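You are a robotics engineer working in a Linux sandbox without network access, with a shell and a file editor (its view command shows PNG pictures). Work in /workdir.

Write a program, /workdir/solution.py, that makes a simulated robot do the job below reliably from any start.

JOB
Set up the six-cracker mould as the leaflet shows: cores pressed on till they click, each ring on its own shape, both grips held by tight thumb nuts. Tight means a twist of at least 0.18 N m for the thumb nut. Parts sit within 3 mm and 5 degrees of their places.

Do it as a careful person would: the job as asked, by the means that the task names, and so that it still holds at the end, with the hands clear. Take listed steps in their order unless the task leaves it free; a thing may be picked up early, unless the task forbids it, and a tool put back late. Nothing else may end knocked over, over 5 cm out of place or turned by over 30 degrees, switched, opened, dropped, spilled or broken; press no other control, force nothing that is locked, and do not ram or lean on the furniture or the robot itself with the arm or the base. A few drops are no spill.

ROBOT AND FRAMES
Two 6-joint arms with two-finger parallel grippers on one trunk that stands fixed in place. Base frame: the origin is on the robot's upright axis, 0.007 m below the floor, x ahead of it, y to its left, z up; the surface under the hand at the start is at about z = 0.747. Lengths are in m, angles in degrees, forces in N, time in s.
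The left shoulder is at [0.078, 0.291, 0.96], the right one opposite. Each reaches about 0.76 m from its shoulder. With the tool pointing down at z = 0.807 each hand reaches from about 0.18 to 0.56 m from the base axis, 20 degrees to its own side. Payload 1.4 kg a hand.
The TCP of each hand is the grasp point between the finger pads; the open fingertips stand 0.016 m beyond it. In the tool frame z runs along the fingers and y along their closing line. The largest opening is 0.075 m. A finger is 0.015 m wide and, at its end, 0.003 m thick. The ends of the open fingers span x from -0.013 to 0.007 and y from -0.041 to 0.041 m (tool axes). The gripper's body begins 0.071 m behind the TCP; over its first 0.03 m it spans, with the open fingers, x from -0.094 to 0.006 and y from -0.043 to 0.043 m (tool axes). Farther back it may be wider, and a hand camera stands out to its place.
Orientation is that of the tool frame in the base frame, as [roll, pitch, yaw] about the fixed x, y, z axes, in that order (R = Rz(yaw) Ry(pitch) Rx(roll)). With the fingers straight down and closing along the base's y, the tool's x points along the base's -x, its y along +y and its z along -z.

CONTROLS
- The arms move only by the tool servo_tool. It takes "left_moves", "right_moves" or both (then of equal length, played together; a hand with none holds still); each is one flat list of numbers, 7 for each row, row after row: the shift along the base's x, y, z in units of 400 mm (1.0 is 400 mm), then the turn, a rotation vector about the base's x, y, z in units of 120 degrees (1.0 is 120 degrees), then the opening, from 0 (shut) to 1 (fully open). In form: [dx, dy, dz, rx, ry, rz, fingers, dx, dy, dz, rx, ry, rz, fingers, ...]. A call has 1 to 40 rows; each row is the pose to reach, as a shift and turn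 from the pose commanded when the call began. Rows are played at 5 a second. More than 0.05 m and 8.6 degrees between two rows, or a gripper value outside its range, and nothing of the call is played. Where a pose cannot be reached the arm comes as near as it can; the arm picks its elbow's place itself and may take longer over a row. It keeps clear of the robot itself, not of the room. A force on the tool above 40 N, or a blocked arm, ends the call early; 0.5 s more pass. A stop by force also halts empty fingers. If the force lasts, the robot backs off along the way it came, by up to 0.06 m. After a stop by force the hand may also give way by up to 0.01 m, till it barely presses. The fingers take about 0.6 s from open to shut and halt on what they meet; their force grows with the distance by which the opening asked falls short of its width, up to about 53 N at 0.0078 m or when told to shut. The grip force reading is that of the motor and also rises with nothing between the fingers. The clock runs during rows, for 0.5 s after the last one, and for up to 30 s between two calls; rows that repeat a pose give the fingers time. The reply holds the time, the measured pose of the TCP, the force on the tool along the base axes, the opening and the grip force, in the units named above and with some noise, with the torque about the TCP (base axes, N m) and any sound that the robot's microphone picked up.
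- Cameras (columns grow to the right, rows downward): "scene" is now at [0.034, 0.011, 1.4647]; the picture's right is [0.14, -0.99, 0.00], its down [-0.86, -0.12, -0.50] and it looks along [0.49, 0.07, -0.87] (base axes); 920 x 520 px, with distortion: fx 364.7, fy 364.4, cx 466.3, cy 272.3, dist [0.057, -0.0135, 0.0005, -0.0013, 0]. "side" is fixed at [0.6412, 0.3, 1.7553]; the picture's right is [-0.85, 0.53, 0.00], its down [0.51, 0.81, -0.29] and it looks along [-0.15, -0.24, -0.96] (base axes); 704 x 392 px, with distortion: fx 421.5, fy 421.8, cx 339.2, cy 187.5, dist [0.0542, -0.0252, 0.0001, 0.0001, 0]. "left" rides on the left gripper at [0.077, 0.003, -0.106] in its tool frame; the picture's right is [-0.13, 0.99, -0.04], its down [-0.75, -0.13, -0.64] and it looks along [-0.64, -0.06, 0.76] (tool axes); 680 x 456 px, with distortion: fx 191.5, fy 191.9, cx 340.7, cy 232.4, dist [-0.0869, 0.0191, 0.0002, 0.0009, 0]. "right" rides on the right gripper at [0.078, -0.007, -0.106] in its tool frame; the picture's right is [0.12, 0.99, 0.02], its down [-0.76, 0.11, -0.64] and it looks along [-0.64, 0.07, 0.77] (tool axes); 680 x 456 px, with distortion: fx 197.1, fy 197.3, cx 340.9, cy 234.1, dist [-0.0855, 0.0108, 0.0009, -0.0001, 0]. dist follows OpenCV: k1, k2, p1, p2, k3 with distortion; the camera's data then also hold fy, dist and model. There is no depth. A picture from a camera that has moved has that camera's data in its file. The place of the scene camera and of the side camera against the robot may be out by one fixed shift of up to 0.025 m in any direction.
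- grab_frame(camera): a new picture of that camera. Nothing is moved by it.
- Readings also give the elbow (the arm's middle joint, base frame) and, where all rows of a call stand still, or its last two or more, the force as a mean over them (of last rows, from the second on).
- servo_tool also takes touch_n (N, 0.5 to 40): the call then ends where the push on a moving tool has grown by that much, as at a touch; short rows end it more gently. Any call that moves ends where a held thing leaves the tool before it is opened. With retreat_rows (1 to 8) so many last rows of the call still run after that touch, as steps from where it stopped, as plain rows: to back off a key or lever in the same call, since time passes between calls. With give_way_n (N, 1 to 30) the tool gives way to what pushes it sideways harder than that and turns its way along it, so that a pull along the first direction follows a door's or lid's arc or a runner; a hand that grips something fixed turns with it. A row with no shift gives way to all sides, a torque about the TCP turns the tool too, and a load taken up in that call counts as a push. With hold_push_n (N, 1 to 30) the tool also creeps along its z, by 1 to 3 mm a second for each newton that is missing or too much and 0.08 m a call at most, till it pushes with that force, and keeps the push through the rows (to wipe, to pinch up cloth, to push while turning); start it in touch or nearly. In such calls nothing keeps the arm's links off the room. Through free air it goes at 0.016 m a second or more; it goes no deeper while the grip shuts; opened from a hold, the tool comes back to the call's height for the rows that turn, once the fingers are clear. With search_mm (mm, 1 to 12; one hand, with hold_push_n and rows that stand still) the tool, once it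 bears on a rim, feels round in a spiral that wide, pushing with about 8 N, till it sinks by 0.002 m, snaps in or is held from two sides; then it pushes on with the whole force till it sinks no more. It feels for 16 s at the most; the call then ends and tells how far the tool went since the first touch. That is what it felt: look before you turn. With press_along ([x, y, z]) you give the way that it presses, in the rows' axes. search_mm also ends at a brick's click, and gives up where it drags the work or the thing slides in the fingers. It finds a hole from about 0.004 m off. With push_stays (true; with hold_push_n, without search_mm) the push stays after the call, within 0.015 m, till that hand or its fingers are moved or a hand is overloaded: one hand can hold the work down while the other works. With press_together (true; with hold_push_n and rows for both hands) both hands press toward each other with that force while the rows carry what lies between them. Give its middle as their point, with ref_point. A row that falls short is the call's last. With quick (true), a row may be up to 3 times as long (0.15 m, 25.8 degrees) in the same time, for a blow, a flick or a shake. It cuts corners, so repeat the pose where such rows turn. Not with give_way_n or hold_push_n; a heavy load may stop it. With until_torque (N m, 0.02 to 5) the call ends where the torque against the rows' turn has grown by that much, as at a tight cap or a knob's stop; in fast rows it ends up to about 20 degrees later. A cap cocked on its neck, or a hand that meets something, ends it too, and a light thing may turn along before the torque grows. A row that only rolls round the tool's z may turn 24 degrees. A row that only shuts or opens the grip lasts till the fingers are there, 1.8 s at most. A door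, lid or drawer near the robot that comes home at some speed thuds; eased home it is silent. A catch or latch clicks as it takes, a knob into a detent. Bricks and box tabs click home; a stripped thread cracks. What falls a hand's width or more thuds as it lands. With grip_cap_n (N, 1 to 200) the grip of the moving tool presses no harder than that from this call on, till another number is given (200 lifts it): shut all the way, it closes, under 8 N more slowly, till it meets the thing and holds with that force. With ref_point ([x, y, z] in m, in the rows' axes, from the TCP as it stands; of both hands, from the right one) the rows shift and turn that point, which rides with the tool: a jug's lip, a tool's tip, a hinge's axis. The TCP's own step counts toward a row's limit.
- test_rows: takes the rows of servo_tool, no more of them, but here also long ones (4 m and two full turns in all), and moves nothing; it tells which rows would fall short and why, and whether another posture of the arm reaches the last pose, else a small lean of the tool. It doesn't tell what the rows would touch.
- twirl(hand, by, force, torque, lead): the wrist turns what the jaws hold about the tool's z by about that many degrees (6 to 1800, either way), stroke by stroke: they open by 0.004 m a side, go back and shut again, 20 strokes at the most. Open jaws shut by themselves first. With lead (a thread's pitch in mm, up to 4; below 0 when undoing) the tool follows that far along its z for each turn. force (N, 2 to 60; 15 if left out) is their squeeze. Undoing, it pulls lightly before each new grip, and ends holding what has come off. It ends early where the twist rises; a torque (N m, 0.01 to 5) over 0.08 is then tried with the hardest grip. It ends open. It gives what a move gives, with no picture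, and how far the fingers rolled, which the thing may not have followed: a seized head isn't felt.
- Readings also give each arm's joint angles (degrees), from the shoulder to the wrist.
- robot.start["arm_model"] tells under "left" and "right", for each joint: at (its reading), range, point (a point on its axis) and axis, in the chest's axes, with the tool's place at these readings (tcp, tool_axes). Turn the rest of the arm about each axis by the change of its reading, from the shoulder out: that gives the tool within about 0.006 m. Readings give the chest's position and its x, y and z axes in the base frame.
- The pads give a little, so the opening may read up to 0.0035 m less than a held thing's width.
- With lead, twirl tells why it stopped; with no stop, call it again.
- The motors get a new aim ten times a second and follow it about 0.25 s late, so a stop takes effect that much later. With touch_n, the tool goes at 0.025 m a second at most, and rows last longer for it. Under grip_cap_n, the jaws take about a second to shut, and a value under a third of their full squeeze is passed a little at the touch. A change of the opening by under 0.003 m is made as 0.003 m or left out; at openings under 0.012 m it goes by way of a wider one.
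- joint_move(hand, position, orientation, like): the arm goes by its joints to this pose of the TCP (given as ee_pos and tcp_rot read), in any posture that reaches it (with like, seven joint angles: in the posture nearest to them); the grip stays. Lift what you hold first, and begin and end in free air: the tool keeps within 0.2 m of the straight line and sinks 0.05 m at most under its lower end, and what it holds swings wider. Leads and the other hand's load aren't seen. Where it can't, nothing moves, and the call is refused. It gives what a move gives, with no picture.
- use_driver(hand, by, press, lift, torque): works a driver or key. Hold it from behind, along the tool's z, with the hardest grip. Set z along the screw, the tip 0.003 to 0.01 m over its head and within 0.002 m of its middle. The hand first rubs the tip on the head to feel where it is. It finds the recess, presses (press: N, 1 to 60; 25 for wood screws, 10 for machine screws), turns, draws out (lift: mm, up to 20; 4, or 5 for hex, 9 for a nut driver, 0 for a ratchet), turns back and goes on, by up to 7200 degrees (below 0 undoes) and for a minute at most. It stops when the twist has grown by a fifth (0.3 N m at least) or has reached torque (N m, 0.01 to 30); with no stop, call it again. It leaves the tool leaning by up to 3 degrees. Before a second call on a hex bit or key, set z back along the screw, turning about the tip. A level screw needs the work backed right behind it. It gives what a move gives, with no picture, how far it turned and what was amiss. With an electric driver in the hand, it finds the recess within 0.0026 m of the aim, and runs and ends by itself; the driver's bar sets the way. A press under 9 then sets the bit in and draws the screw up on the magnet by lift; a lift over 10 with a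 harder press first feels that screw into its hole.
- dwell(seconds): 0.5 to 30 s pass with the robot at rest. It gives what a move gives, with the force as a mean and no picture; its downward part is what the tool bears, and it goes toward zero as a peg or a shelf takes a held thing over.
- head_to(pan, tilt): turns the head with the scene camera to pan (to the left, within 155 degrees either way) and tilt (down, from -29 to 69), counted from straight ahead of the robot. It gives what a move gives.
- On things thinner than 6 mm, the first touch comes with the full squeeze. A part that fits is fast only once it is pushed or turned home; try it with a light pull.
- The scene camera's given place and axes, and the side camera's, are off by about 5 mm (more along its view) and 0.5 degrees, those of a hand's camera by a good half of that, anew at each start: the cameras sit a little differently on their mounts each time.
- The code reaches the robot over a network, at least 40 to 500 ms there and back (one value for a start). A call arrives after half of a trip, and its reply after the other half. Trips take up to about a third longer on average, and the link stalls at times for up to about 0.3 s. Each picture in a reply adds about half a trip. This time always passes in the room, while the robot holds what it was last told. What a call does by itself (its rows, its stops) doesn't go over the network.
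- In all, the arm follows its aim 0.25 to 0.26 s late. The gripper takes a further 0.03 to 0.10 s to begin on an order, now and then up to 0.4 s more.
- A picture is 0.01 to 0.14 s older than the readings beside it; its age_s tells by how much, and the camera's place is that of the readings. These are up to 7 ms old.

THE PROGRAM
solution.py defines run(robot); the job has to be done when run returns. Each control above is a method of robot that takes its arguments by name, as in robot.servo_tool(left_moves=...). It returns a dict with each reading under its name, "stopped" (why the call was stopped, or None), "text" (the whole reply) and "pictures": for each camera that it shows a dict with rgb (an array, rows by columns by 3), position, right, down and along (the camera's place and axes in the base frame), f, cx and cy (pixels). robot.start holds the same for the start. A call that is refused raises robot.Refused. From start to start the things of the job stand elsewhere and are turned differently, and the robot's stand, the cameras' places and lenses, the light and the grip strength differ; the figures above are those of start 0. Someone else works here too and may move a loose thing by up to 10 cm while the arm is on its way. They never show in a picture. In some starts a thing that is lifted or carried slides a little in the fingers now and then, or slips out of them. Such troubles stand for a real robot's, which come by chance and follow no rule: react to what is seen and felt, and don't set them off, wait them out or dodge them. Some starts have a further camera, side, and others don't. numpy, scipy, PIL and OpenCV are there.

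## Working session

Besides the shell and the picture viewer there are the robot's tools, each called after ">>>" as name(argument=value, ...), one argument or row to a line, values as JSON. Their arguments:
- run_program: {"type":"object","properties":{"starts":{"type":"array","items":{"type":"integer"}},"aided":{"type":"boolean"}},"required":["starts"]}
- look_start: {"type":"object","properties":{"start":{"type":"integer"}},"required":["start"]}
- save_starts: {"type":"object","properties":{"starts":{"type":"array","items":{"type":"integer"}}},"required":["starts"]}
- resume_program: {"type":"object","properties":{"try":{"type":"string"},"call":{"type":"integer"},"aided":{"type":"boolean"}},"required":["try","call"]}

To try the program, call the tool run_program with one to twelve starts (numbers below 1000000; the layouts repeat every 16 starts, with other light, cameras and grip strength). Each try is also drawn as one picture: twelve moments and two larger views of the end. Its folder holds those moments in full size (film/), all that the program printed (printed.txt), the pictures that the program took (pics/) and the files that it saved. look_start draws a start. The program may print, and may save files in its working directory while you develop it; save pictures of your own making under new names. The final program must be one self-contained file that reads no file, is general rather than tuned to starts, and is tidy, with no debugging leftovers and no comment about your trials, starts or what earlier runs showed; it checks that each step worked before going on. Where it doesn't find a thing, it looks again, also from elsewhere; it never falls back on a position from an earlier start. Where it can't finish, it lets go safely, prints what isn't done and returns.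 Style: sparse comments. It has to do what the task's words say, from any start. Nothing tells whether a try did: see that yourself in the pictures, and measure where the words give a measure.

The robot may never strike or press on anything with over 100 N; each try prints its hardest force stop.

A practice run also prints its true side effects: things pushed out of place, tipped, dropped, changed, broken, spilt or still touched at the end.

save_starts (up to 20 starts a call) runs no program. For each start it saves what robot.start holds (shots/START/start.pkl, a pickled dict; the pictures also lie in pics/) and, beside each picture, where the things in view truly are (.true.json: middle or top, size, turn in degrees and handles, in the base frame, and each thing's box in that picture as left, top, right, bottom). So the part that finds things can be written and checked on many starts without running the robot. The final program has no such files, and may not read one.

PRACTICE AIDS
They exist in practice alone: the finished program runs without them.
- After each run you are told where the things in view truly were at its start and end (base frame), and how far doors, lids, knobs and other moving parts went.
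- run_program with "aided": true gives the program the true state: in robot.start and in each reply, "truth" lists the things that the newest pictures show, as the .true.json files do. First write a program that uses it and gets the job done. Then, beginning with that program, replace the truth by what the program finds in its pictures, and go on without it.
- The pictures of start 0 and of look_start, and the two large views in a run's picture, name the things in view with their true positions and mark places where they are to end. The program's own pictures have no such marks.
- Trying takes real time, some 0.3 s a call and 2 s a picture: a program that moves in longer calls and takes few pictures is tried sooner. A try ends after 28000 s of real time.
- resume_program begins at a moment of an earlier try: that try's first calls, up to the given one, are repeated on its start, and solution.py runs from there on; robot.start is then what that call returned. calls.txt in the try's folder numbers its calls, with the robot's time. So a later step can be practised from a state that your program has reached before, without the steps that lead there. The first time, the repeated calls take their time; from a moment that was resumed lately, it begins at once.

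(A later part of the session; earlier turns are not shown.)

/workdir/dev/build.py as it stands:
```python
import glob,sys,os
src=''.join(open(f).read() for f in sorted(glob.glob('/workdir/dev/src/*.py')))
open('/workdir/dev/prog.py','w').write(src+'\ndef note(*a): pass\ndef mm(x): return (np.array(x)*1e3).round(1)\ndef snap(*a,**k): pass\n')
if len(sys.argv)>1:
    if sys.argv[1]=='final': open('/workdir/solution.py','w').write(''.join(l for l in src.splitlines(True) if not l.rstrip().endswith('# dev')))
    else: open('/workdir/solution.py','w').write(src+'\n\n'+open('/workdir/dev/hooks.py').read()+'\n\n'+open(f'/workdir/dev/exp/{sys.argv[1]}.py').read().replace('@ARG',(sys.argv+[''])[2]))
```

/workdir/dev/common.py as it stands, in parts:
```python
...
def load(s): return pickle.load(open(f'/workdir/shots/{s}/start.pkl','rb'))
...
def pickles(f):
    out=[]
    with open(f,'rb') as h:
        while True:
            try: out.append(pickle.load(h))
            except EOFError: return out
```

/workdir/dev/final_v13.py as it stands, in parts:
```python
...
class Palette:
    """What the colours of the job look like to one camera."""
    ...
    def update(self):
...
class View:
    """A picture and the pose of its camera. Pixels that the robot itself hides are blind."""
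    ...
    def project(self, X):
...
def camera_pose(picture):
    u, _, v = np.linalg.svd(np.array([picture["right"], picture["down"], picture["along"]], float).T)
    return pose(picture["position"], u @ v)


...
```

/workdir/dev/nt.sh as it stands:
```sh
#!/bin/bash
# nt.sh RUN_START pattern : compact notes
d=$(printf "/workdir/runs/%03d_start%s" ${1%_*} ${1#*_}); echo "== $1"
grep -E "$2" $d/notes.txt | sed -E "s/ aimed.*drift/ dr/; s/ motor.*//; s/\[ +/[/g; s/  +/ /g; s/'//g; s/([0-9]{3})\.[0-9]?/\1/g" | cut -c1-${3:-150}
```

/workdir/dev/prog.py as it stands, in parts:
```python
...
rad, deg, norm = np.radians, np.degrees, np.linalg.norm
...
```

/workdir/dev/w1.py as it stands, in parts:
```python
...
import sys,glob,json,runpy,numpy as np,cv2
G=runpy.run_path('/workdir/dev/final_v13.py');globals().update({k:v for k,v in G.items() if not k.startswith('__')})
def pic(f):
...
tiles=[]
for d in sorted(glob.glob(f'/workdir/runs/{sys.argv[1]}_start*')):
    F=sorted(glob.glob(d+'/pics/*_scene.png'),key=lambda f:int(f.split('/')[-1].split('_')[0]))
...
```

View /workdir/dev/t.png

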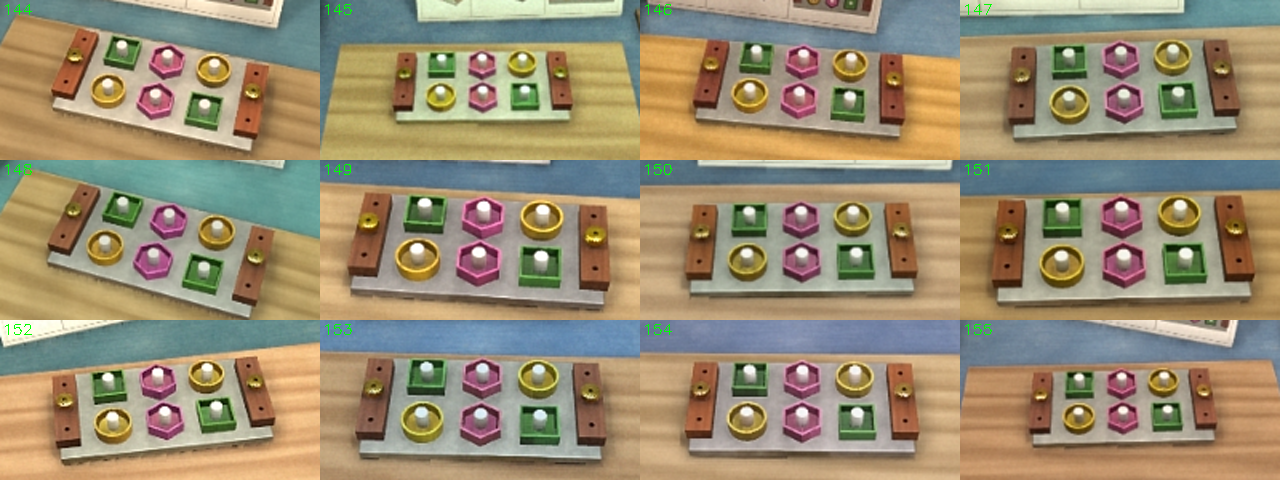

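```bash
cd /workdir && for d in runs/040_* runs/041_* runs/042_*; do echo -n "${d#runs/}: "; grep -E "^k |^slide|  gone|drawn at end" $d/notes.txt | grep -v " right " | sed -E 's/board.*//; s/\[\[.*//; s/ +/ /g' | tr '\n' ';' | cut -c1-220; echo; done | grep slide
```

```text
040_start101: k 1.006 draw 0.135 ;slide -135.1 left 45.0 5.4 ; gone [-133.3 0. -4.7] ;slide 112.0 left 50.0 35.7 ; gone [108.4 0.9 -0.4] ;drawn at end 11.7;
040_start103: k 1.015 draw 0.075 ;slide -75.0 left 45.0 5.5 ; gone [-75.3 -7.6 -5.5] ;slide 58.4 left 45.0 35.7 ; gone [50.5 2.1 1.1] ;drawn at end 16.6;
040_start105: k 1.062 draw 0.100 ;slide -100.0 left 45.0 5.9 ; gone [-99.1 3.9 -5.2] ;slide 66.4 left 45.0 37.6 ; gone [52.2 -3.6 -1. ] ; gone [62.4 -4. -0.4] ;drawn at end 12.1;
040_start106: k 0.971 draw 0.115 ;slide -115.0 left 45.0 5.3 ; gone [-112. 12.2 -3. ] ;slide 92.1 left 45.0 33.9 ; gone [84.8 -9.5 -0. ] ;drawn at end 13.8;
040_start109: k 1.044 draw 0.065 ;slide -65.0 left 45.0 5.7 ; gone [-62. 6.5 -4.5] ;slide 46.8 left 50.0 36.8 ; gone [40. -4.4 -1.2] ;drawn at end 15.1;
040_start110: k 1.015 draw 0.135 ;slide -135.0 left 45.0 5.6 ; gone [-129.9 -16. -3.7] ;
040_start111: k 1.007 draw 0.135 ;slide -135.1 left 45.0 5.4 ;slide -135.1 left 45.0 5.4 ; gone [-130.9 -2.8 -3.4] ;slide 103.7 left 50.0 35.4 ; gone [96.2 0.5 1.1] ;drawn at end 14.4;
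040_start97: k 0.969 draw 0.125 ;slide -125.1 left 45.0 5.3 ; gone [-122.8 -14.1 -4.3] ;slide 95.7 left 45.0 34.2 ; gone [88.8 10.6 -0.8] ;drawn at end 13.5;
040_start99: k 0.927 draw 0.055 ;slide -55.0 left 45.0 4.9 ; gone [-56.3 -6.6 -5.3] ;slide 31.1 left 40.0 32.6 ; gone [25.4 3.3 -0.6] ;drawn at end 13.3;
041_start113: k 0.968 draw 0.125 ;slide -125.1 left 45.0 5.3 ; gone [-123.5 -13.7 -4.7] ;slide 92.1 left 45.0 34.3 ; gone [84.8 9.6 -2.5] ;drawn at end 12.2;
041_start118: k 0.966 draw 0.110 ;slide -110.0 left 45.0 5.3 ; gone [-109.2 -10.7 -5.2] ;slide 61.6 left 50.0 34.1 ; gone [54.6 3.8 -1.3] ;drawn at end 16.4;
041_start119: k 1.017 draw 0.075 ;slide -75.0 left 45.0 5.6 ; gone [-76. -8. -4.8] ;slide 60.7 left 45.0 36.0 ; gone [52. 4.3 -1. ] ;drawn at end 14.9;
041_start120: k 0.972 draw 0.135 ;slide -135.1 left 45.0 5.3 ; gone [-136.3 8.9 -5.5] ;slide 108.6 left 45.0 34.2 ; gone [101.8 -7. -0.2] ;drawn at end 14.8;
041_start121: k 1.062 draw 0.100 ;slide -100.0 left 45.0 5.9 ; gone [-98.2 4. -6.2] ;slide 75.2 left 45.0 37.8 ; gone [62.1 -2.4 -1.3] ; gone [72.4 -2.7 -0.6] ;drawn at end 10.9;
041_start122: k 0.968 draw 0.115 ;slide -115.0 left 45.0 5.0 ; gone [-113.5 10.5 -4.7] ;slide 92.1 left 50.0 34.2 ; gone [85.6 -8.3 -1.6] ;drawn at end 11.8;
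041_start123: k 0.959 draw 0.125 ;slide -125.0 left 45.0 5.2 ; gone [-124.8 -29. -6.7] ;slide 95.2 left 45.0 33.8 ; gone [88.7 21.1 -0.4] ;drawn at end 9.7;
041_start124: k 0.951 draw 0.115 ;slide -115.0 left 45.0 5.1 ; gone [-113.4 15. -3.9] ;slide 90.5 left 45.0 33.5 ; gone [ 83. -12.5 -1.9] ;drawn at end 12.1;
041_start126: k 1.015 draw 0.135 ;slide -135.0 left 45.0 5.6 ; gone [-132.2 -16. -3.7] ;slide 112.7 left 45.0 36.3 ; gone [101.6 11.9 -1.5] ; gone [110. 13. -0.9] ;drawn at end 7.9;
042_start131: k 0.927 draw 0.055 ;slide -54.9 left 45.0 4.9 ; gone [-56.5 -7.6 -4.1] ;slide 42.1 left 40.0 32.5 ; gone [38.5 6.2 -0.9] ;drawn at end 9.8;
042_start133: k 1.007 draw 0.135 ;slide -135.1 left 45.0 5.4 ;slide -135.1 left 45.0 5.4 ; gone [-131.3 0.6 -3.9] ;slide 108.6 left 45.0 35.7 ; gone [103.3 0.7 0.2] ;drawn at end 13.2;
042_start135: k 1.017 draw 0.075 ;slide -75.0 left 45.0 5.5 ; gone [-74.8 -7.9 -4.8] ;slide 57.7 left 45.0 36.1 ; gone [47.8 4.7 -0.9] ;drawn at end 16.7;
042_start136: k 0.972 draw 0.135 ;slide -135.1 left 45.0 5.2 ; gone [-134.1 8.6 -3.4] ;slide 105.6 left 45.0 34.4 ; gone [97.6 -6.2 -2.9] ;drawn at end 14.7;
042_start137: k 1.060 draw 0.100 ;slide -100.1 left 45.0 6.0 ; gone [-97.7 4.2 -6. ] ;slide 65.1 left 45.0 37.5 ; gone [54.9 -2.6 -0.9] ; gone [61.5 -3. -0.5] ;drawn at end 9.8;
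042_start140: k 0.952 draw 0.115 ;slide -115.1 left 45.0 4.9 ; gone [-113.4 15.5 -4. ] ;slide 89.7 left 45.0 33.3 ; gone [ 83.6 -11.4 -1. ] ;drawn at end 10.2;
042_start141: k 1.046 draw 0.065 ;slide -65.0 left 45.0 5.8 ; gone [-66.2 5.9 -4.6] ;slide 48.2 left 45.0 37.0 ; gone [36.7 -3.8 -2.4] ; gone [46. -4.2 -1.5] ;drawn at end 8.5;
042_start142: k 1.016 draw 0.135 ;slide -135.0 left 45.0 5.6 ; gone [-131.6 -15.6 -5.1] ;slide 112.1 left 45.0 36.3 ; gone [104.9 10.3 -2.9] ;drawn at end 13.2;
042_start143: k 1.007 draw 0.135 ;slide -135.0 left 45.0 5.4 ; gone [-132.2 -3.1 -4.3] ;slide 98.1 left 45.0 35.7 ; gone [83.4 0.1 -2.7] ; gone [97.8 0.2 -1.8] ;drawn at end 7.4;
```

```bash
cd /workdir && bash dev/nt.sh 42_136 'nut|TROUBLE|align' | head -50 | cut -c1-190; ls runs/044_start152/pics/*.png | sed 's/.*\///; s/.png//' | sort -n | sed -n 25,110p | tr '\n' ' '; cat dev/exp/full.py
```

```text
== 42_136
 align 5 [0. 1.5 0. ]
 align 5 [0. -3. 0.]
 align 3 [0. 1.5 0. ]
 align 3 [-1.5 0. 0. ]
 align 3 [0. 1.5 0. ]
 locate nut [-0.2 0.7 3.6] tilt 47 merit 0.75
 hole nut tilt 47 cos 0.95 measure 0.46
MOVE 110 nut [425 58.6 755] tilt 47 cost 2.3 (left, 20, -153, None, [546, 46.9, 771], -45, 20)
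 align 3 [-1.5 -1.5 0. ]
 locate nut [-1.3 0.7 -0. ] tilt 0 merit 0.43
TROUBLE 112 there is no room to take a nut [draw_board, <genexpr>, deliver, take, regrasp]
 align 4 [-1.5 0. 0. ]
 align 4 [0. 1.5 0. ]
 align 5 [0. 1.5 0. ]
 align 5 [-1.5 -1.5 0. ]
MOVE 161 nut [422 57.5 755] tilt 0 cost 2.8 (right, 30, 12, None, [497, 30.1, 771], 75, 30)
 align 3 [3. 1.5 0. ]
 locate nut [1.5 0.1 -0.2] tilt 41 merit 0.86
TROUBLE 163 there is no room to take a nut [draw_board, <genexpr>, deliver, take, regrasp]
MOVE 168 nut [425 58.6 755] tilt 41 cost 2.9 (left, 10, -3, None, [498, 33.6, 772], -75, 9)
 align 3 [0. 0. 0.]
 locate nut [-1. -1. -0.] tilt 20 merit 0.60
 locate nut [-1.9 -1.1 -0.1] tilt 20 merit 0.68
 align 3 [0. 3. 0.]
 align 3 [1.5 0. 0. ]
 align 6 [0. 0. 0.]
 align 6 [0. 3. 0.]
 align 6 [1.5 1.5 0. ]
 align 6 [0. 1.5 0. ]
 align 3 [0. 1.5 0. ]
 align 3 [0. 0. 0.]
 align 5 [-1.5 0. 0. ]
 align 5 [-1.5 -1.5 0. ]
 align 5 [0. 1.5 0. ]
 align 5 [1.5 1.5 0. ]
 align 2 [-1.5 0. 0. ]
 align 2 [0. 0. 0.]
 align 3 [3. 1.5 0. ]
 align 3 [0. 0. 0.]
 align 4 [-1.5 0. 0. ]
 align 4 [0. -1.5 0. ]
 align 3 [1.5 0. 0. ]
 align 3 [0. 1.5 0. ]
 align 3 [-1.5 0. 0. ]
 align 2 [0. 3. 0.]
 align 2 [-1.5 0. 0. ]
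 align 2 [1.5 3. 0. ]
 align 1 [-1.5 -1.5 0. ]
 align 1 [0. 0. 0.]
058_right 060_right 063_right 065_right 068_right 071_scene 072_scene 073_scene 076_right 078_right 081_right 085_left 089_left 093_left 095_left 104_scene 106_left 109_left 111_left 113_left 117_left 120_left 123_left 131_scene 133_left 135_left 138_left 146_scene 148_right 150_right 153_right 156_right 159_right 162_right 170_scene 172_right 174_right 177_right 180_right 183_right 185_right 193_scene 195_left 199_scene 201_left 205_scene 207_left 211_scene 213_left 217_left 221_left 223_left 230_scene 232_left 236_right 250_scene 252_right 254_right 256_right 259_right 262_right 266_right 269_right 272_right 281_right 283_scene 285_left 287_left 290_right 293_right 297_right 300_right 303_right 310_right 313_scene 315_right 317_right 319_right 322_right 325_right 328_right 332_right 335_right 339_right 346_right 348_scene def run(robot):
    robot = Logged(robot, pics=True); t0 = _time.time(); start = int(_os.getcwd().split('start')[-1]); arg = """@ARG"""
    opt = eval(arg) if arg.startswith('{') else {'state': arg} if arg else {}
    robot.limit = opt.get('limit', 1e9); globals()['MOST_SETBACKS'] = opt.get('troubles', 4)
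    try:
        if 'state' in opt:
            st = opt['state']; job = restore(robot, st[start] if isinstance(st, dict) else st); refresh(job); exec(opt.get('do', ''), dict(globals(), job=job, B=job.bench, only=lambda i: (job.work(lambda: all(s.finished for s in job.bench.steps[i]), job.advance, job.bench.steps[i]), 1 / 0)))
        else: job = Job(robot); job.prepare()
        if start in opt.get('flip', ()):
            real = is_reversed; globals()['is_reversed'] = lambda v, p: real(v, p) != (p.kind == 'nut')
            nut = min((p for p in job.bench.loose if p.kind == 'nut'), key=lambda p: p.middle[1] * (-1) ** start)
            for _ in range(4):
                if not job.attempt(job.inspect, nut) or nut.upright or not job.attempt(job.deliver, nut, []): break
            globals()['is_reversed'] = real; nut.inspected = False; note('FLIPPED', robot.n)
        job.skip = opt.get(start, 0)
        job.assemble()
    except Exception: note(_tb.format_exc()); print(_tb.format_exc()[-200:])
    note('END calls', robot.n, 't', robot.last.get('t'), 'real %.0f cpu %.0f' % (_time.time() - t0, _time.process_time()), 'not done:', [str(s) for s in job.bench.seats if not s.done])
```

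```bash
cd /workdir && cat > dev/w2.py <<'EOF'
import sys,glob,json,runpy,numpy as np,cv2
G=runpy.run_path('/workdir/dev/final_v13.py');globals().update({k:v for k,v in G.items() if not k.startswith('__')})
d='/workdir/runs/'+sys.argv[1];X=np.array(eval(sys.argv[2]));tiles=[]
for n in sys.argv[3:]:
    f=glob.glob(f'{d}/pics/{int(n):03d}_*.png')[0];p=json.load(open(f[:-4]+'.json'));p['rgb']=cv2.imread(f)
    v=View(p,camera_pose(p),Palette());u=v.project(X).astype(int)+100;im=np.pad(p['rgb'],((100,100),(100,100),(0,0)))
    t=cv2.resize(im[max(u[1]-60,0):u[1]+60,max(u[0]-60,0):u[0]+60],(240,240),interpolation=cv2.INTER_CUBIC);cv2.putText(t,n,(2,14),0,.5,(0,255,0));tiles.append(t)
tiles+=[0*tiles[0]]*(-len(tiles)%5)
cv2.imwrite('/workdir/dev/t.png',np.vstack([np.hstack(tiles[i:i+5]) for i in range(0,len(tiles),5)]))
EOF
python3 dev/w2.py 044_start152 "[0.427,0.056,0.754]" 133 135 138 195 201 207 213 217 221 223
```

```text
(no output)
```

View /workdir/dev/t.png

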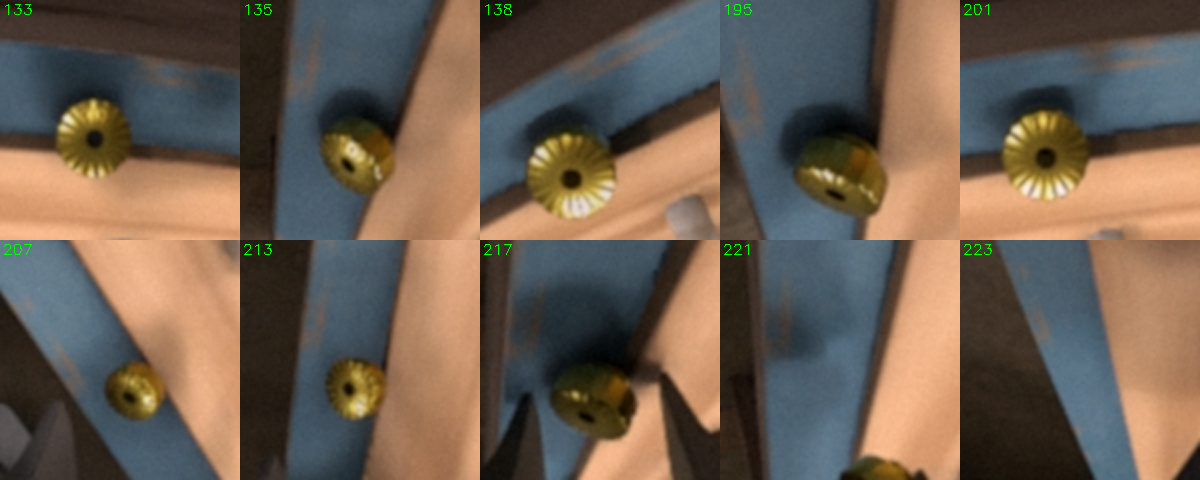

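>>> save_starts(
  starts=[136,120],
)

```text
shots/136: start.pkl, pics/000_scene.true.json, pics/000_right.true.json, pics/000_left.true.json, pics/000_side.true.json
shots/120: start.pkl, pics/000_scene.true.json, pics/000_right.true.json, pics/000_left.true.json, pics/000_side.true.json
```

```bash
cd /workdir && python3 dev/build.py full "{'limit':900,'troubles':8}"
```

```text
(no output)
```

>>> run_program(
  starts=[152,168,184],
  aided=true,
)

```text
start 152: the program ran to its end; ended at 744 s after 397 calls; force stops 0; side effects: none; picture: runs/046_start152/film.png
truly, at the start (base frame, m): round ring middle [0.728, 0.065, 0.763], turned -46.0 degrees; six-sided ring middle [0.63, -0.36, 0.763], turned -85.0 degrees; square ring middle [0.581, 0.121, 0.763], turned 152.0 degrees; round ring middle [0.508, -0.363, 0.763], turned 65.0 degrees; six-sided ring middle [0.653, 0.072, 0.763], turned 95.0 degrees; square ring middle [0.694, -0.394, 0.763], turned 58.0 degrees; wooden grip middle [0.515, -0.062, 0.763], turned 98.0 degrees; wooden grip middle [0.514, -0.244, 0.763], turned 91.0 degrees; mould core middle [0.421, -0.003, 0.753], turned -99.0 degrees; mould core middle [0.405, -0.082, 0.753], turned 113.0 degrees; mould core middle [0.435, -0.131, 0.762], turned 28.0 degrees; mould core middle [0.478, -0.139, 0.766], turned 131.0 degrees; mould core middle [0.481, -0.26, 0.762], turned 22.0 degrees; mould core middle [0.45, -0.307, 0.762], turned 28.0 degrees; thumb nut middle [0.427, 0.056, 0.754], turned -147.0 degrees; thumb nut middle [0.44, -0.378, 0.761], turned -8.0 degrees
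truly, at the end (base frame, m): round ring middle [0.728, 0.065, 0.763], turned -46.0 degrees; six-sided ring middle [0.63, -0.36, 0.763], turned -85.0 degrees; square ring middle [0.581, 0.121, 0.763], turned 152.0 degrees; round ring middle [0.508, -0.363, 0.763], turned 65.0 degrees; six-sided ring middle [0.653, 0.071, 0.763], turned 95.0 degrees; square ring middle [0.694, -0.395, 0.763], turned 58.0 degrees; wooden grip middle [0.515, -0.063, 0.763], turned 98.0 degrees; wooden grip middle [0.514, -0.245, 0.763], turned 91.0 degrees; mould core middle [0.549, 0.044, 0.762], turned 105.0 degrees; mould core middle [0.501, 0.078, 0.766], turned -133.0 degrees; mould core middle [0.566, -0.403, 0.766], turned -166.0 degrees; mould core middle [0.478, -0.139, 0.766], turned 131.0 degrees; mould core middle [0.483, -0.26, 0.762], turned 4.0 degrees; mould core middle [0.562, -0.341, 0.762], turned 16.0 degrees; thumb nut middle [0.508, 0.131, 0.761], turned -147.0 degrees; thumb nut middle [0.44, -0.379, 0.761], turned -8.0 degrees
Trying again: there is no room to take a nut
Trying again: there is no room to take a nut
Trying again: the fingers did not close on a nut
Trying again: stopped in row 1 (left hand): the held thing left the tool; the commanded pose is now the measured one
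Trying again: the fingers did not close on the plate
Trying again: the fingers did not close on the plate
Trying again: the fingers did not close on the plate
Trying again: the fingers did not close on the plate
Trying again: the fingers did not close on the plate
Trying again: the fingers did not close on the plate
Trying again: the fingers did not close on the plate
Trying again: the fingers did not close on the plate
lution.py", line 2422, in call
    if _time.time() - s._t0 > s.limit: raise RuntimeError('time limit')
                                       ^^^^^^^^^^^^^^^^^^^^^^^^^^^^^^^^
RuntimeError: time limit

start 168: the program ran to its end; ended at 679 s after 416 calls; force stops 0; side effects: gm core0 is still touched; picture: runs/046_start168/film.png
truly, at the start (base frame, m): round ring middle [0.728, 0.065, 0.763], turned -46.0 degrees; six-sided ring middle [0.63, -0.36, 0.763], turned -85.0 degrees; square ring middle [0.581, 0.121, 0.763], turned 152.0 degrees; round ring middle [0.508, -0.363, 0.763], turned 65.0 degrees; six-sided ring middle [0.653, 0.072, 0.763], turned 95.0 degrees; square ring middle [0.694, -0.394, 0.763], turned 58.0 degrees; wooden grip middle [0.515, -0.062, 0.763], turned 98.0 degrees; wooden grip middle [0.514, -0.244, 0.763], turned 91.0 degrees; mould core middle [0.421, -0.003, 0.753], turned -99.0 degrees; mould core middle [0.405, -0.082, 0.753], turned 113.0 degrees; mould core middle [0.435, -0.131, 0.762], turned 28.0 degrees; mould core middle [0.478, -0.139, 0.766], turned 131.0 degrees; mould core middle [0.481, -0.26, 0.762], turned 22.0 degrees; mould core middle [0.45, -0.307, 0.762], turned 28.0 degrees; thumb nut middle [0.427, 0.056, 0.754], turned -147.0 degrees; thumb nut middle [0.44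, -0.378, 0.761], turned -8.0 degrees
truly, at the end (base frame, m): round ring middle [0.613, 0.073, 0.763], turned -46.0 degrees; six-sided ring middle [0.515, -0.351, 0.763], turned -85.0 degrees; square ring middle [0.466, 0.13, 0.763], turned 152.0 degrees; round ring middle [0.394, -0.355, 0.763], turned 65.0 degrees; six-sided ring middle [0.538, 0.08, 0.763], turned 95.0 degrees; square ring middle [0.579, -0.385, 0.763], turned 58.0 degrees; wooden grip middle [0.399, -0.054, 0.763], turned 98.0 degrees; wooden grip middle [0.399, -0.236, 0.763], turned 91.0 degrees; mould core middle [0.435, 0.05, 0.762], turned -73.0 degrees; mould core middle [0.504, -0.061, 0.788], turned -144.0 degrees; mould core middle [0.493, -0.212, 0.788], turned -138.0 degrees; mould core middle [0.498, -0.137, 0.788], turned 131.0 degrees; mould core middle [0.576, -0.143, 0.788], turned 169.0 degrees; mould core middle [0.57, -0.218, 0.788], turned -176.0 degrees; thumb nut middle [0.397, 0.144, 0.761], turned -58.0 degrees; thumb nut middle [0.326, -0.371, 0.761], turned -7.0 degrees
lution.py", line 2422, in call
    if _time.time() - s._t0 > s.limit: raise RuntimeError('time limit')
                                       ^^^^^^^^^^^^^^^^^^^^^^^^^^^^^^^^
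RuntimeError: time limit

start 184: the program ran to its end; ended at 685 s after 385 calls; force stops 0; side effects: none; picture: runs/046_start184/film.png
truly, at the start (base frame, m): round ring middle [0.728, 0.065, 0.763], turned -46.0 degrees; six-sided ring middle [0.63, -0.36, 0.763], turned -85.0 degrees; square ring middle [0.581, 0.121, 0.763], turned 152.0 degrees; round ring middle [0.508, -0.363, 0.763], turned 65.0 degrees; six-sided ring middle [0.653, 0.072, 0.763], turned 95.0 degrees; square ring middle [0.694, -0.394, 0.763], turned 58.0 degrees; wooden grip middle [0.515, -0.062, 0.763], turned 98.0 degrees; wooden grip middle [0.514, -0.244, 0.763], turned 91.0 degrees; mould core middle [0.421, -0.003, 0.753], turned -99.0 degrees; mould core middle [0.405, -0.082, 0.753], turned 113.0 degrees; mould core middle [0.435, -0.131, 0.762], turned 28.0 degrees; mould core middle [0.478, -0.139, 0.766], turned 131.0 degrees; mould core middle [0.481, -0.26, 0.762], turned 22.0 degrees; mould core middle [0.45, -0.307, 0.762], turned 28.0 degrees; thumb nut middle [0.427, 0.056, 0.754], turned -147.0 degrees; thumb nut middle [0.44, -0.378, 0.761], turned -8.0 degrees
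truly, at the end (base frame, m): round ring middle [0.62, 0.071, 0.763], turned -47.0 degrees; six-sided ring middle [0.519, -0.353, 0.763], turned -86.0 degrees; square ring middle [0.474, 0.129, 0.763], turned 151.0 degrees; round ring middle [0.397, -0.355, 0.763], turned 65.0 degrees; six-sided ring middle [0.545, 0.079, 0.763], turned 94.0 degrees; square ring middle [0.583, -0.387, 0.763], turned 57.0 degrees; wooden grip middle [0.406, -0.054, 0.763], turned 97.0 degrees; wooden grip middle [0.404, -0.237, 0.763], turned 91.0 degrees; mould core middle [0.455, 0.046, 0.762], turned -38.0 degrees; mould core middle [0.582, -0.068, 0.788], turned -174.0 degrees; mould core middle [0.504, -0.062, 0.788], turned -158.0 degrees; mould core middle [0.498, -0.138, 0.788], turned 126.0 degrees; mould core middle [0.576, -0.144, 0.788], turned 165.0 degrees; mould core middle [0.395, 0.056, 0.766], turned -157.0 degrees; thumb nut middle [0.397, 0.13, 0.761], turned -121.0 degrees; thumb nut middle [0.329, -0.37, 0.761], turned -8.0 degrees
lution.py", line 2422, in call
    if _time.time() - s._t0 > s.limit: raise RuntimeError('time limit')
                                       ^^^^^^^^^^^^^^^^^^^^^^^^^^^^^^^^
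RuntimeError: time limit
```

```bash
cd /workdir && cp dev/final_v13.py solution.py; bash dev/nt.sh 46_152 'nut|TROUBLE|at plate|slide|felt|^k ' | cut -c1-200; bash dev/nt.sh 46_168 'nut|TROUBLE|at plate|slide|felt|gone' | cut -c1-200;  bash dev/nt.sh 46_184 'nut|TROUBLE|at plate|slide|felt|gone' | cut -c1-200
```

```text
== 46_152
k 0.975 draw 0.135 board [167 301] strip 37.0
 locate nut [-0.1 -0.3 2.8] tilt 46 merit 0.77
 hole nut tilt 46 cos 0.96 measure 0.46
MOVE 112 nut [426 58.1 755] tilt 46 cost 2.3 (left, 10, -5, None, [505, 129, 772], 30, 9)
 locate nut [0.3 -1.1 -0.3] tilt 40 merit 0.54
TROUBLE 114 there is no room to take a nut [draw_board, <genexpr>, deliver, take, regrasp]
MOVE 171 nut [428 55.5 754] tilt 40 cost 2.5 (left, 10, -76, None, [505, 130, 772], -75, 9)
 locate nut [-2.5 1.5 -0.7] tilt 41 merit 0.57
TROUBLE 173 there is no room to take a nut [draw_board, <genexpr>, deliver, take, regrasp]
MOVE 178 nut [426 57. 754] tilt 41 cost 2.7 (left, 10, 1, None, [498, 34.3, 772], -120, 10)
 locate nut [-1.2 -0.4 -0.1] tilt 22 merit 0.60
 felt 6.1 [-2.6, 1.8, 8.2]
 locate nut [-8.2 3. -0.7] tilt 37 merit 0.35
 felt -2.9 [-1.7, 1.0, 3.3]
 locate nut [2.7 -0.9 -0. ] tilt 0 merit 0.39
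TROUBLE 189 the fingers did not close on a nut [draw_board, <genexpr>, deliver, take]
MOVE 197 nut [421 59.4 756] tilt 0 cost 2.6 (left, 20, -45, None, [504, 128, 772], 45, 20)
 locate nut [3.4 -8.3 0.1] tilt 16 merit 0.69
 felt 0.8 [0.2, -0.2, 4.9]
 locate nut [-0.7 0.9 -0.5] tilt 12 merit 0.60
TROUBLE 207 stopped in row 1 (left hand): the held thing left the tool; the commanded pose is now the measured one [draw_board, <genexpr>, deliver, se
 locate nut [-1.2 -0.1 1.4] tilt 15 merit 0.78
 hole nut tilt 15 cos 0.73 measure 0.58
MOVE 221 nut [426 47.6 753] tilt 15 cost 2.2 (left, 20, -6, None, [504, 128, 772], 45, 20)
 locate nut [0.4 -1. -0.6] tilt 14 merit 0.54
 felt 3.0 [-1.5, 0.2, 4.9]
 locate nut [-4.9 1.7 -0.9] tilt 19 merit 0.45
 at plate [-1.2 0.4 -0.4]
slide -135 left 45.0 5.3 board [593 -144 ]
 at plate [1.6 1.2 5.6]
TROUBLE 248 the fingers did not close on the plate [draw_board, slide_board]
 at plate [-0.2 -1. 0.7]
slide -135 left 45.0 5.3 board [593 -144]
 at plate [3.7 -0.2 5.4]
TROUBLE 268 the fingers did not close on the plate [draw_board, slide_board]
 at plate [0.4 -1.7 0.5]
slide -135 left 45.0 5.3 board [593 -144]
 at plate [0.6 -0.3 3.8]
TROUBLE 288 the fingers did not close on the plate [draw_board, slide_board]
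 at plate [-0.6 1. -1.7]
slide -135 left 45.0 5.3 board [593 -144]
 at plate [1.4 -0.2 3.7]
TROUBLE 308 the fingers did not close on the plate [draw_board, slide_board]
 at plate [-0.9 0.1 -2.2]
slide -135 left 45.0 5.3 board [593 -144]
 at plate [1.6 -0.5 3.9]
TROUBLE 328 the fingers did not close on the plate [draw_board, slide_board]
 at plate [-2.1 0.6 -2.6]
slide -135 left 45.0 5.3 board [593 -144]
 at plate [2.9 -1.1 4.3]
TROUBLE 348 the fingers did not close on the plate [draw_board, slide_board]
 at plate [-2.5 1.3 -2.4]
slide -135 left 45.0 5.3 board [593 -144]
 at plate [1.4 -1.4 4.7]
TROUBLE 368 the fingers did not close on the plate [draw_board, slide_board]
 at plate [-1.6 1.2 -1.4]
slide -135 left 45.0 5.3 board [593 -144]
 at plate [3.9 -0.4 2.9]
TROUBLE 388 the fingers did not close on the plate [draw_board, slide_board]
END calls 397 t 744 real 902 cpu 35 not done: [far left core, far middle core, far right core, near left core, near middle core, near right core, far 
== 46_168
 locate nut [-1.6 1.4 3.4] tilt 10 merit 0.57
 hole nut tilt 10 cos 0.69 measure 0.46
MOVE 112 nut [424 58.7 755] tilt 10 cost 2.2 (left, 20, -40, None, [504, 128, 772], 45, 20)
 locate nut [0.5 0.1 -0.2] tilt 20 merit 0.60
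 felt 2.3 [-0.6, 1.1, 4.5]
 locate nut [-3.3 -0.4 -0.1] tilt 20 merit 0.52
 at plate [0.7 -0.2 0.5]
slide -135 left 45.0 5.1 board [593 -144]
 at plate [1.4 -0.7 1.2]
slide -135 right 45.0 5.1 board [593 -144]
 gone [-132 8.6 -3.9] [[10.5, -2.4, 4.8], [10.7, 0.6, 2.1]]
END calls 416 t 679 real 901 cpu 36 not done: [far left core, far left green ring, far middle pink ring, far right yellow ring, near left yellow ring,
== 46_184
 locate nut [-0.4 -0.5 3.2] tilt 46 merit 0.81
 hole nut tilt 46 cos 0.96 measure 0.46
MOVE 112 nut [427 58.4 755] tilt 46 cost 2.3 (left, 10, -4, None, [505, 131, 772], 45, 9)
 locate nut [2.7 0.5 -0.8] tilt 43 merit 0.64
 felt 7.2 [-1.5, 2.6, 4.3]
 locate nut [-1. -0.1 -0.5] tilt 40 merit 0.66
 felt 5.4 [-4.3, 3.7, 6.5]
 locate nut [1.8 2.9 -0.5] tilt 12 merit 0.27
 at plate [-2.2 0.9 -2.8]
slide -135 left 45.0 5.4 board [593 -142]
 at plate [0.7 0.7 -0.8]
slide -135 right 45.0 5.1 board [593 -142]
 gone [-134 7.9 -6.2] [[9.8, -2.9, 6.2], [10.1, -0.7, 1.8]]
END calls 385 t 684 real 900 cpu 35 not done: [far right core, near right core, far left green ring, far middle pink ring, far right yellow ring, near
```

```bash
cd /workdir && cat dev/lg.py; python3 dev/lg.py 46_152 right 243 250 | cut -c1-220; python3 dev/lg.py 46_152 right 283 289 | cut -c1-220; python3 dev/lg.py 46_152 right 384 389 | cut -c1-220; for d in runs/040_* runs/041_* runs/042_*; do grep -A1 "at plate" $d/notes.txt | grep -v "^--" | sed -E 's/board.*//; s/TROUBLE.*/FAIL/; s/ +/ /g; s/at plate//; s/slide//' | tr '\n' ' ' | cut -c1-200 | sed "s/^/${d#runs/0??_start}/"; done
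```

```text
from common import *
import sys
L=pickles(rundir(sys.argv[1])+'/log.pkl');a=sys.argv[2];lo,hi=int(sys.argv[3]),int(sys.argv[4])
for n,name,k,r in L:
    if lo<=n<=hi:
        if a+'_ee_pos' not in r: print(n,name,k.get('camera'),r.get('refused',''));continue
        print(n,name[:6],len(k.get(a+'_moves',[]))//7,r['t'],r[a+'_ee_pos'],np.delete(r[a+'_joint angles'],2),r[a+'_contact_force'],r[a+'_torque'],r[a+'_finger_gap'],(r['stopped'] or '')[:60],[l for l in r['text'].splitlines() if l.startswith('heard')])
243 servo_ 0 439.5 [0.3416, -0.3918, 1.1285] [-18.2 -15.1  89.6  64.3  89.7  -0.4] [-0.1, -0.2, 0.3] [-0.02, 0.05, 0.03] 0.0455  []
244 servo_ 0 441.1 [0.3416, -0.3919, 1.1285] [-18.2 -15.1  89.6  64.3  89.7  -0.4] [0.4, 0.2, -0.4] [0.02, 0.01, -0.01] 0.0455  []
245 servo_ 15 445.0 [0.613, -0.2905, 0.8296] [ 0.4 42.4 90.   4.1 88.4  1. ] [0.9, -0.6, 2.0] [0.0, 0.11, 0.0] 0.0265  []
246 grab_frame right 
247 servo_ 6 447.5 [0.61, -0.2864, 0.7884] [ 2.  46.6 93.8 -4.5 92.8  3.4] [-2.4, -0.2, 2.0] [0.0, 0.01, 0.06] 0.0265  []
248 servo_ 3 449.1 [0.6097, -0.2869, 0.788] [ 2.  46.6 93.9 -4.7 93.1  3.4] [1.3, -0.9, 1.6] [-0.01, 0.04, 0.01] 0.0  []
249 dwell 0 450.4 [0.6097, -0.2869, 0.788] [ 2.  46.6 93.9 -4.7 93.1  3.4] [1.1, -0.6, 1.2] [-0.01, 0.03, -0.03] 0.0  []
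250 servo_ 0 451.6 [0.6097, -0.2869, 0.788] [ 2.  46.6 93.9 -4.7 93.1  3.4] [0.7, 0.1, 1.1] [0.0, 0.1, 0.03] 0.0  []
283 servo_ 0 519.1 [0.3432, -0.3927, 1.1234] [-18.3 -14.9  90.4  63.7  89.5  -0.5] [-0.2, 0.6, -2.8] [-0.01, -0.05, -0.02] 0.021  []
284 servo_ 0 520.8 [0.3432, -0.3927, 1.1234] [-18.3 -14.9  90.4  63.7  89.5  -0.5] [-0.4, 0.7, -2.3] [-0.01, -0.05, -0.04] 0.021  []
285 servo_ 15 524.6 [0.6125, -0.2913, 0.8295] [ 0.3 42.2 90.4  3.7 88.3  0.9] [-3.7, -0.8, 1.9] [-0.05, 0.04, 0.0] 0.026  []
286 grab_frame right 
287 servo_ 6 527.1 [0.6089, -0.2875, 0.7863] [ 1.8 46.6 94.2 -5.1 92.6  3.1] [-2.5, -2.1, 2.7] [0.01, 0.01, 0.04] 0.026  []
288 servo_ 3 528.7 [0.6116, -0.2878, 0.7878] [ 1.8 46.6 94.2 -5.7 92.6  3.4] [-1.0, 0.4, 1.0] [0.01, -0.03, 0.06] 0.0  []
289 dwell 0 530.0 [0.6116, -0.2878, 0.7878] [ 1.8 46.6 94.2 -5.7 92.6  3.4] [0.3, -0.1, 1.3] [0.0, -0.01, 0.06] 0.0  []
384 servo_ 0 719.4 [0.3457, -0.3916, 1.1232] [-17.9 -14.6  90.5  63.4  89.7  -0.2] [1.1, 0.9, -0.9] [-0.03, -0.03, -0.04] 0.021  []
385 servo_ 15 723.3 [0.6124, -0.2918, 0.8287] [ 0.3 42.3 90.6  3.3 88.2  0.9] [-4.0, -0.4, 2.5] [-0.06, 0.13, -0.02] 0.026  []
386 grab_frame right 
387 servo_ 6 725.8 [0.6124, -0.2877, 0.7853] [ 1.8 47.3 93.1 -4.6 92.5  3. ] [-0.5, -1.9, 1.4] [0.0, 0.03, 0.03] 0.026  []
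388 servo_ 3 727.4 [0.6123, -0.2876, 0.7853] [ 1.8 47.3 93.1 -4.7 92.5  3.3] [0.5, -0.4, 1.7] [-0.01, 0.06, 0.02] 0.0  []
389 dwell 0 728.7 [0.6123, -0.2876, 0.7853] [ 1.8 47.3 93.1 -4.7 92.5  3.3] [-0.6, -0.8, 1.5] [0.01, 0.04, 0.07] 0.0  []
101  [ 0.9 -1. 2.1]  -135.1 left 45.0 5.4    [-0.8 -0.5 1.8]  -135.1 right 45.0 5.7    [ 0.6 -0.4 0.8]  112.0 left 50.0 35.7    [0.9 1.3 1.5]  112.0 right 45.0 35.4  
103  [-0.1 -0. -0.7]  -75.0 left 45.0 5.5    [-0.3 0.8 -0.1]  -75.0 right 45.0 5.5    [ 0.3 -2.2 4.4]  58.4 left 45.0 35.7    [0.8 0.2 1. ]  58.4 right 35.0 35.9  
105  [-0.6 0.2 -0.3]  -100.0 left 45.0 5.9    [-0.6 0.1 -1. ]  -100.0 right 45.0 5.9    [ 1. -0.9 1.3]  66.4 left 45.0 37.6    [-0.1 -1. -0.8]  66.4 right 35.0 37.6  
106  [ 0.1 -0.1 1.3]  -115.0 left 45.0 5.3    [0.8 2.6 1.4]  -115.0 right 45.0 5.3    [ 0.7 -0.4 2.5]  92.1 left 45.0 33.9    [0.7 0. 0.5]  92.1 right 40.0 34.2  
109  [-0.4 -1.4 0.5]  -65.0 left 45.0 5.7    [-0.4 -0.9 -0.2]  -65.0 right 45.0 5.7    [ 2.3 -2.8 2. ]  46.8 left 50.0 36.8    [ 0.3 0.4 -0.4]  46.8 right 35.0 37.1  
110  [-1.2 0.1 1.1]  -135.0 left 45.0 5.6    [-0.6 -0.4 0.7]  -135.0 right 45.0 5.6  
111  [ 0.4 -0.7 1. ]  -135.1 left 45.0 5.4    [0.2 0.4 1.2] FAIL   [0.5 0.6 1.3]  -135.1 left 45.0 5.4    [0.5 0.5 1.2]  -135.1 right 45.0 5.4    [ 0.1 -0.9 4.8]  103.7 left 50.0 35.4    [-0.4 1.1 0.1]  
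97  [-0.4 -0.5 -0.2]  -125.1 left 45.0 5.3    [-0.3 0.9 1.3]  -125.1 right 45.0 5.3    [-0.3 0.6 -1.4]  95.7 left 45.0 34.2    [-1.7 2.8 2.5]  95.7 right 35.0 34.0  
99  [-1.5 -0.6 -1.8]  -55.0 left 45.0 4.9    [0.5 1.2 0.3]  -55.0 right 45.0 4.9    [-1. -0.5 -0.6]  31.1 left 40.0 32.6    [ 3.7 -0.2 1.5]  31.1 right 40.0 32.5  
113  [ 0.3 1. -0.1]  -125.1 left 45.0 5.3    [-0.2 -1.3 0. ]  -125.1 right 45.0 5.3    [-1.4 -1.6 -1.3]  92.1 left 45.0 34.3    [-1.6 -0.3 -1.6]  92.1 right 40.0 34.3  
118  [-1.9 0.4 -1.4]  -110.0 left 45.0 5.3    [-0.9 1.8 -0.5]  -110.0 right 45.0 5.3    [ 2.6 -0.4 1.4]  61.6 left 50.0 34.1    [ 1. -1.1 -1.4]  61.6 right 35.0 34.2  
119  [ 0. -0.4 0.1]  -75.0 left 45.0 5.6    [-0.5 0.3 -0.1]  -75.0 right 45.0 5.6    [-0.7 1. 0.2]  60.7 left 45.0 36.0    [0.2 1.3 1.5]  60.7 right 35.0 35.8  
120  [-0.3 -0.4 0.2]  -135.1 left 45.0 5.3    [-0.4 0.2 -1.7]  -135.1 right 45.0 5.3    [ 0.2 -1.2 2.5]  108.6 left 45.0 34.2    [ 0.8 -0. 1.1]  108.6 right 35.0 34.2  
121  [-1.5 -0.8 -1.6]  -100.0 left 45.0 5.9    [-0.9 -0.5 -0.5]  -100.0 right 45.0 5.9    [ 0. -1.5 -0.9]  75.2 left 45.0 37.8    [-0.5 0.6 1.2]  75.2 right 45.0 37.6  
122  [-0.2 0. 1.6]  -115.0 left 45.0 5.0    [-0.8 0.2 -0.8]  -115.0 right 45.0 5.4    [ 0.1 0.3 -1.1]  92.1 left 50.0 34.2    [ 0.6 -0.1 2. ]  92.1 right 35.0 33.8  
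123  [-1. -0.4 -2.1]  -125.0 left 45.0 5.2    [-1.5 -0.8 -2.4]  -125.0 right 45.0 5.2    [-0.5 0.3 -1.1]  95.2 left 45.0 33.8    [0.2 1.6 2.4]  95.2 right 50.0 33.6  
124  [-0.8 -2.5 2. ]  -115.0 left 45.0 5.1    [-1.8 -0.4 -1.8]  -115.0 right 45.0 5.1    [-1.2 -0.6 -1.8]  90.5 left 45.0 33.5    [-2.1 -0.5 -0.4]  90.5 right 35.0 33.5  
126  [ 0.1 -0.8 -0.5]  -135.0 left 45.0 5.6    [-0.2 0.3 0.4]  -135.0 right 45.0 5.6    [-1.3 0. -2.1]  112.7 left 45.0 36.3    [-1.4 -1.1 2.7]  112.7 right 45.0 35.9  
131  [-0.2 -0.2 -0.5]  -54.9 left 45.0 4.9    [-0.7 0.1 0.5]  -54.9 right 45.0 4.9    [ 2.2 -0.3 0.7]  42.1 left 40.0 32.5    [-1.1 0.1 1.1]  42.1 right 40.0 32.5  
133  [ 1.1 0.3 -0.8]  -135.1 left 45.0 5.4    [1.1 0. 0.9] FAIL   [0.3 0. 1.7]  -135.1 left 45.0 5.4    [-0.6 0.5 -0.4]  -135.1 right 45.0 5.4    [-0.9 0.9 -0.8]  108.6 left 45.0 35.7    [1.5 0. 2.6]  10
135  [-0.7 0.3 -1.2]  -75.0 left 45.0 5.5    [-0.6 0.6 0.1]  -75.0 right 45.0 5.5    [-1.2 -0.4 -1. ]  57.7 left 45.0 36.1    [0.2 0.5 1. ]  57.7 right 30.0 35.9  
136  [-0.9 -0.4 1.5]  -135.1 left 45.0 5.2    [-1.1 -0.4 -0.9]  -135.1 right 45.0 5.3    [-2.2 -0.5 -0.7]  105.6 left 45.0 34.4    [ 0.5 -0.6 0.8]  105.6 right 35.0 34.4  
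137  [-1. -0.5 -1. ]  -100.1 left 45.0 6.0    [-0.7 -0.6 -0.8]  -100.1 right 45.0 6.0    [-1.5 -1.2 1. ]  65.1 left 45.0 37.5    [-1.2 -0.4 -1.7]  65.1 right 45.0 37.7  
140  [0.4 0.6 0.9]  -115.1 left 45.0 4.9    [-0.9 0.5 -1.1]  -115.1 right 45.0 5.2    [-0.9 0.2 0.7]  89.7 left 45.0 33.3    [-1.3 -0. -1.1]  89.7 right 50.0 33.5  
141  [0.2 0.3 0.9]  -65.0 left 45.0 5.8    [-0.2 -0.7 -1.5]  -65.0 right 45.0 5.8    [-2. -0.9 -0.6]  48.2 left 45.0 37.0    [-0. -0.6 -0.2]  48.2 right 35.0 37.1  
142  [-0.6 0.3 -2.1]  -135.0 left 45.0 5.6    [-0.8 1.6 0.3]  -135.0 right 45.0 5.6    [-2. -0.5 -1.8]  112.1 left 45.0 36.3    [ 0.4 0.9 -0.5]  112.1 right 45.0 36.3  
143  [-0.1 0.2 1. ]  -135.0 left 45.0 5.4    [ 0.6 0.8 -0.1]  -135.0 right 45.0 5.4    [-0.3 -0.8 -0.2]  98.1 left 45.0 35.7    [-0.4 0. -0.9]  98.1 right 35.0 35.7  
```

```bash
cd /workdir && python3 dev/lg.py 46_152 right 203 212 | cut -c1-170; cat > dev/w3.py <<'EOF'
# does a stop / joint_move of one arm reset the other arm's aim? (idle arm's force reading before and after)
from common import *
import glob
for d in sorted(glob.glob('/workdir/runs/042_*'))[:6]:
    L=[e for e in pickles(d+'/log.pkl') if 'left_ee_pos' in e[3]]
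    last={}
    for i,(n,name,k,r) in enumerate(L):
        moved=[a for a in ('left','right') if a+'_moves' in k or k.get('hand')==a]
        for a in moved: last[a]=True
        if len(moved)==1 and r.get('stopped') and i+4<len(L):
            o='left' if moved[0]=='right' else 'right'
            if last.get(o):
                last[o]=False
                print(d[-3:],n,r['stopped'][30:60],[(e[1][:2],round(float(np.linalg.norm(e[3][o+'_contact_force'])),1)) for e in L[i-3:i+5]])
EOF
python3 dev/w3.py
```

```text
203 grab_frame left 
204 servo_ 0 370.3 [0.3415, -0.3921, 1.1284] [-18.2 -15.1  89.6  64.4  89.7  -0.4] [-0.1, -0.7, 0.9] [0.0, -0.05, -0.01] 0.0455  []
205 servo_ 0 372.1 [0.3415, -0.3921, 1.1284] [-18.2 -15.1  89.6  64.4  89.7  -0.4] [-0.6, -0.8, 0.1] [0.0, -0.01, 0.04] 0.0455  []
206 grab_frame left 
207 servo_ 0 373.3 [0.3415, -0.3921, 1.1284] [-18.2 -15.1  89.6  64.4  89.7  -0.4] [0.1, 0.0, 0.6] [-0.02, 0.0, 0.03] 0.0455 stopped in row 1 (left hand): the held thing 
208 dwell 0 374.6 [0.3416, -0.3919, 1.1285] [-18.2 -15.1  89.6  64.3  89.7  -0.4] [-0.2, 0.1, -0.2] [-0.01, 0.02, -0.02] 0.0455  []
209 servo_ 0 376.0 [0.3416, -0.3919, 1.1285] [-18.2 -15.1  89.6  64.3  89.7  -0.4] [-0.9, -0.4, -0.4] [0.0, -0.03, -0.01] 0.0455  []
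210 joint_ 0 377.0 [0.3416, -0.3919, 1.1285] [-18.2 -15.1  89.6  64.3  89.7  -0.4] [0.7, 0.2, 0.1] [0.02, -0.02, -0.02] 0.0455  []
211 servo_ 0 378.2 [0.3416, -0.3919, 1.1285] [-18.2 -15.1  89.6  64.3  89.7  -0.4] [0.1, -0.2, -1.2] [0.05, -0.01, -0.01] 0.0455  []
212 servo_ 0 379.9 [0.3416, -0.3919, 1.1285] [-18.2 -15.1  89.6  64.3  89.7  -0.4] [0.6, -0.1, -0.2] [0.0, 0.0, -0.01] 0.0455  []
128 690 the torque grew by the amount  [('se', 3.1), ('se', 3.0), ('se', 3.2), ('se', 0.9), ('jo', 0.4), ('se', 1.2), ('se', 1.2), ('se', 1.0)]
128 837 : the torque grew by the amoun [('se', 3.3), ('se', 2.4), ('se', 3.1), ('se', 0.5), ('jo', 0.5), ('se', 0.7), ('se', 1.2), ('se', 0.6)]
130 530 the held thing left the tool;  [('se', 3.3), ('se', 2.4), ('se', 2.2), ('se', 0.6), ('dw', 0.7), ('se', 1.1), ('jo', 0.7), ('se', 0.6)]
131 684  the torque grew by the amount [('se', 3.1), ('se', 2.1), ('se', 1.8), ('se', 1.8), ('jo', 0.8), ('se', 1.1), ('se', 0.2), ('se', 1.1)]
131 816 : the torque grew by the amoun [('se', 2.0), ('se', 2.1), ('se', 2.0), ('se', 0.9), ('jo', 1.2), ('se', 0.7), ('se', 0.8), ('se', 1.3)]
132 794 : the torque grew by the amoun [('se', 2.6), ('se', 1.8), ('se', 2.0), ('se', 0.5), ('jo', 1.3), ('se', 0.5), ('se', 0.9), ('se', 1.2)]
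133 997 the torque grew by the amount  [('se', 1.2), ('se', 1.3), ('se', 1.5), ('se', 0.7), ('jo', 1.0), ('se', 1.1), ('se', 0.2), ('se', 1.4)]
135 651  the torque grew by the amount [('se', 2.1), ('se', 2.0), ('se', 2.1), ('se', 1.0), ('jo', 0.9), ('se', 0.7), ('se', 1.0), ('se', 1.1)]
```

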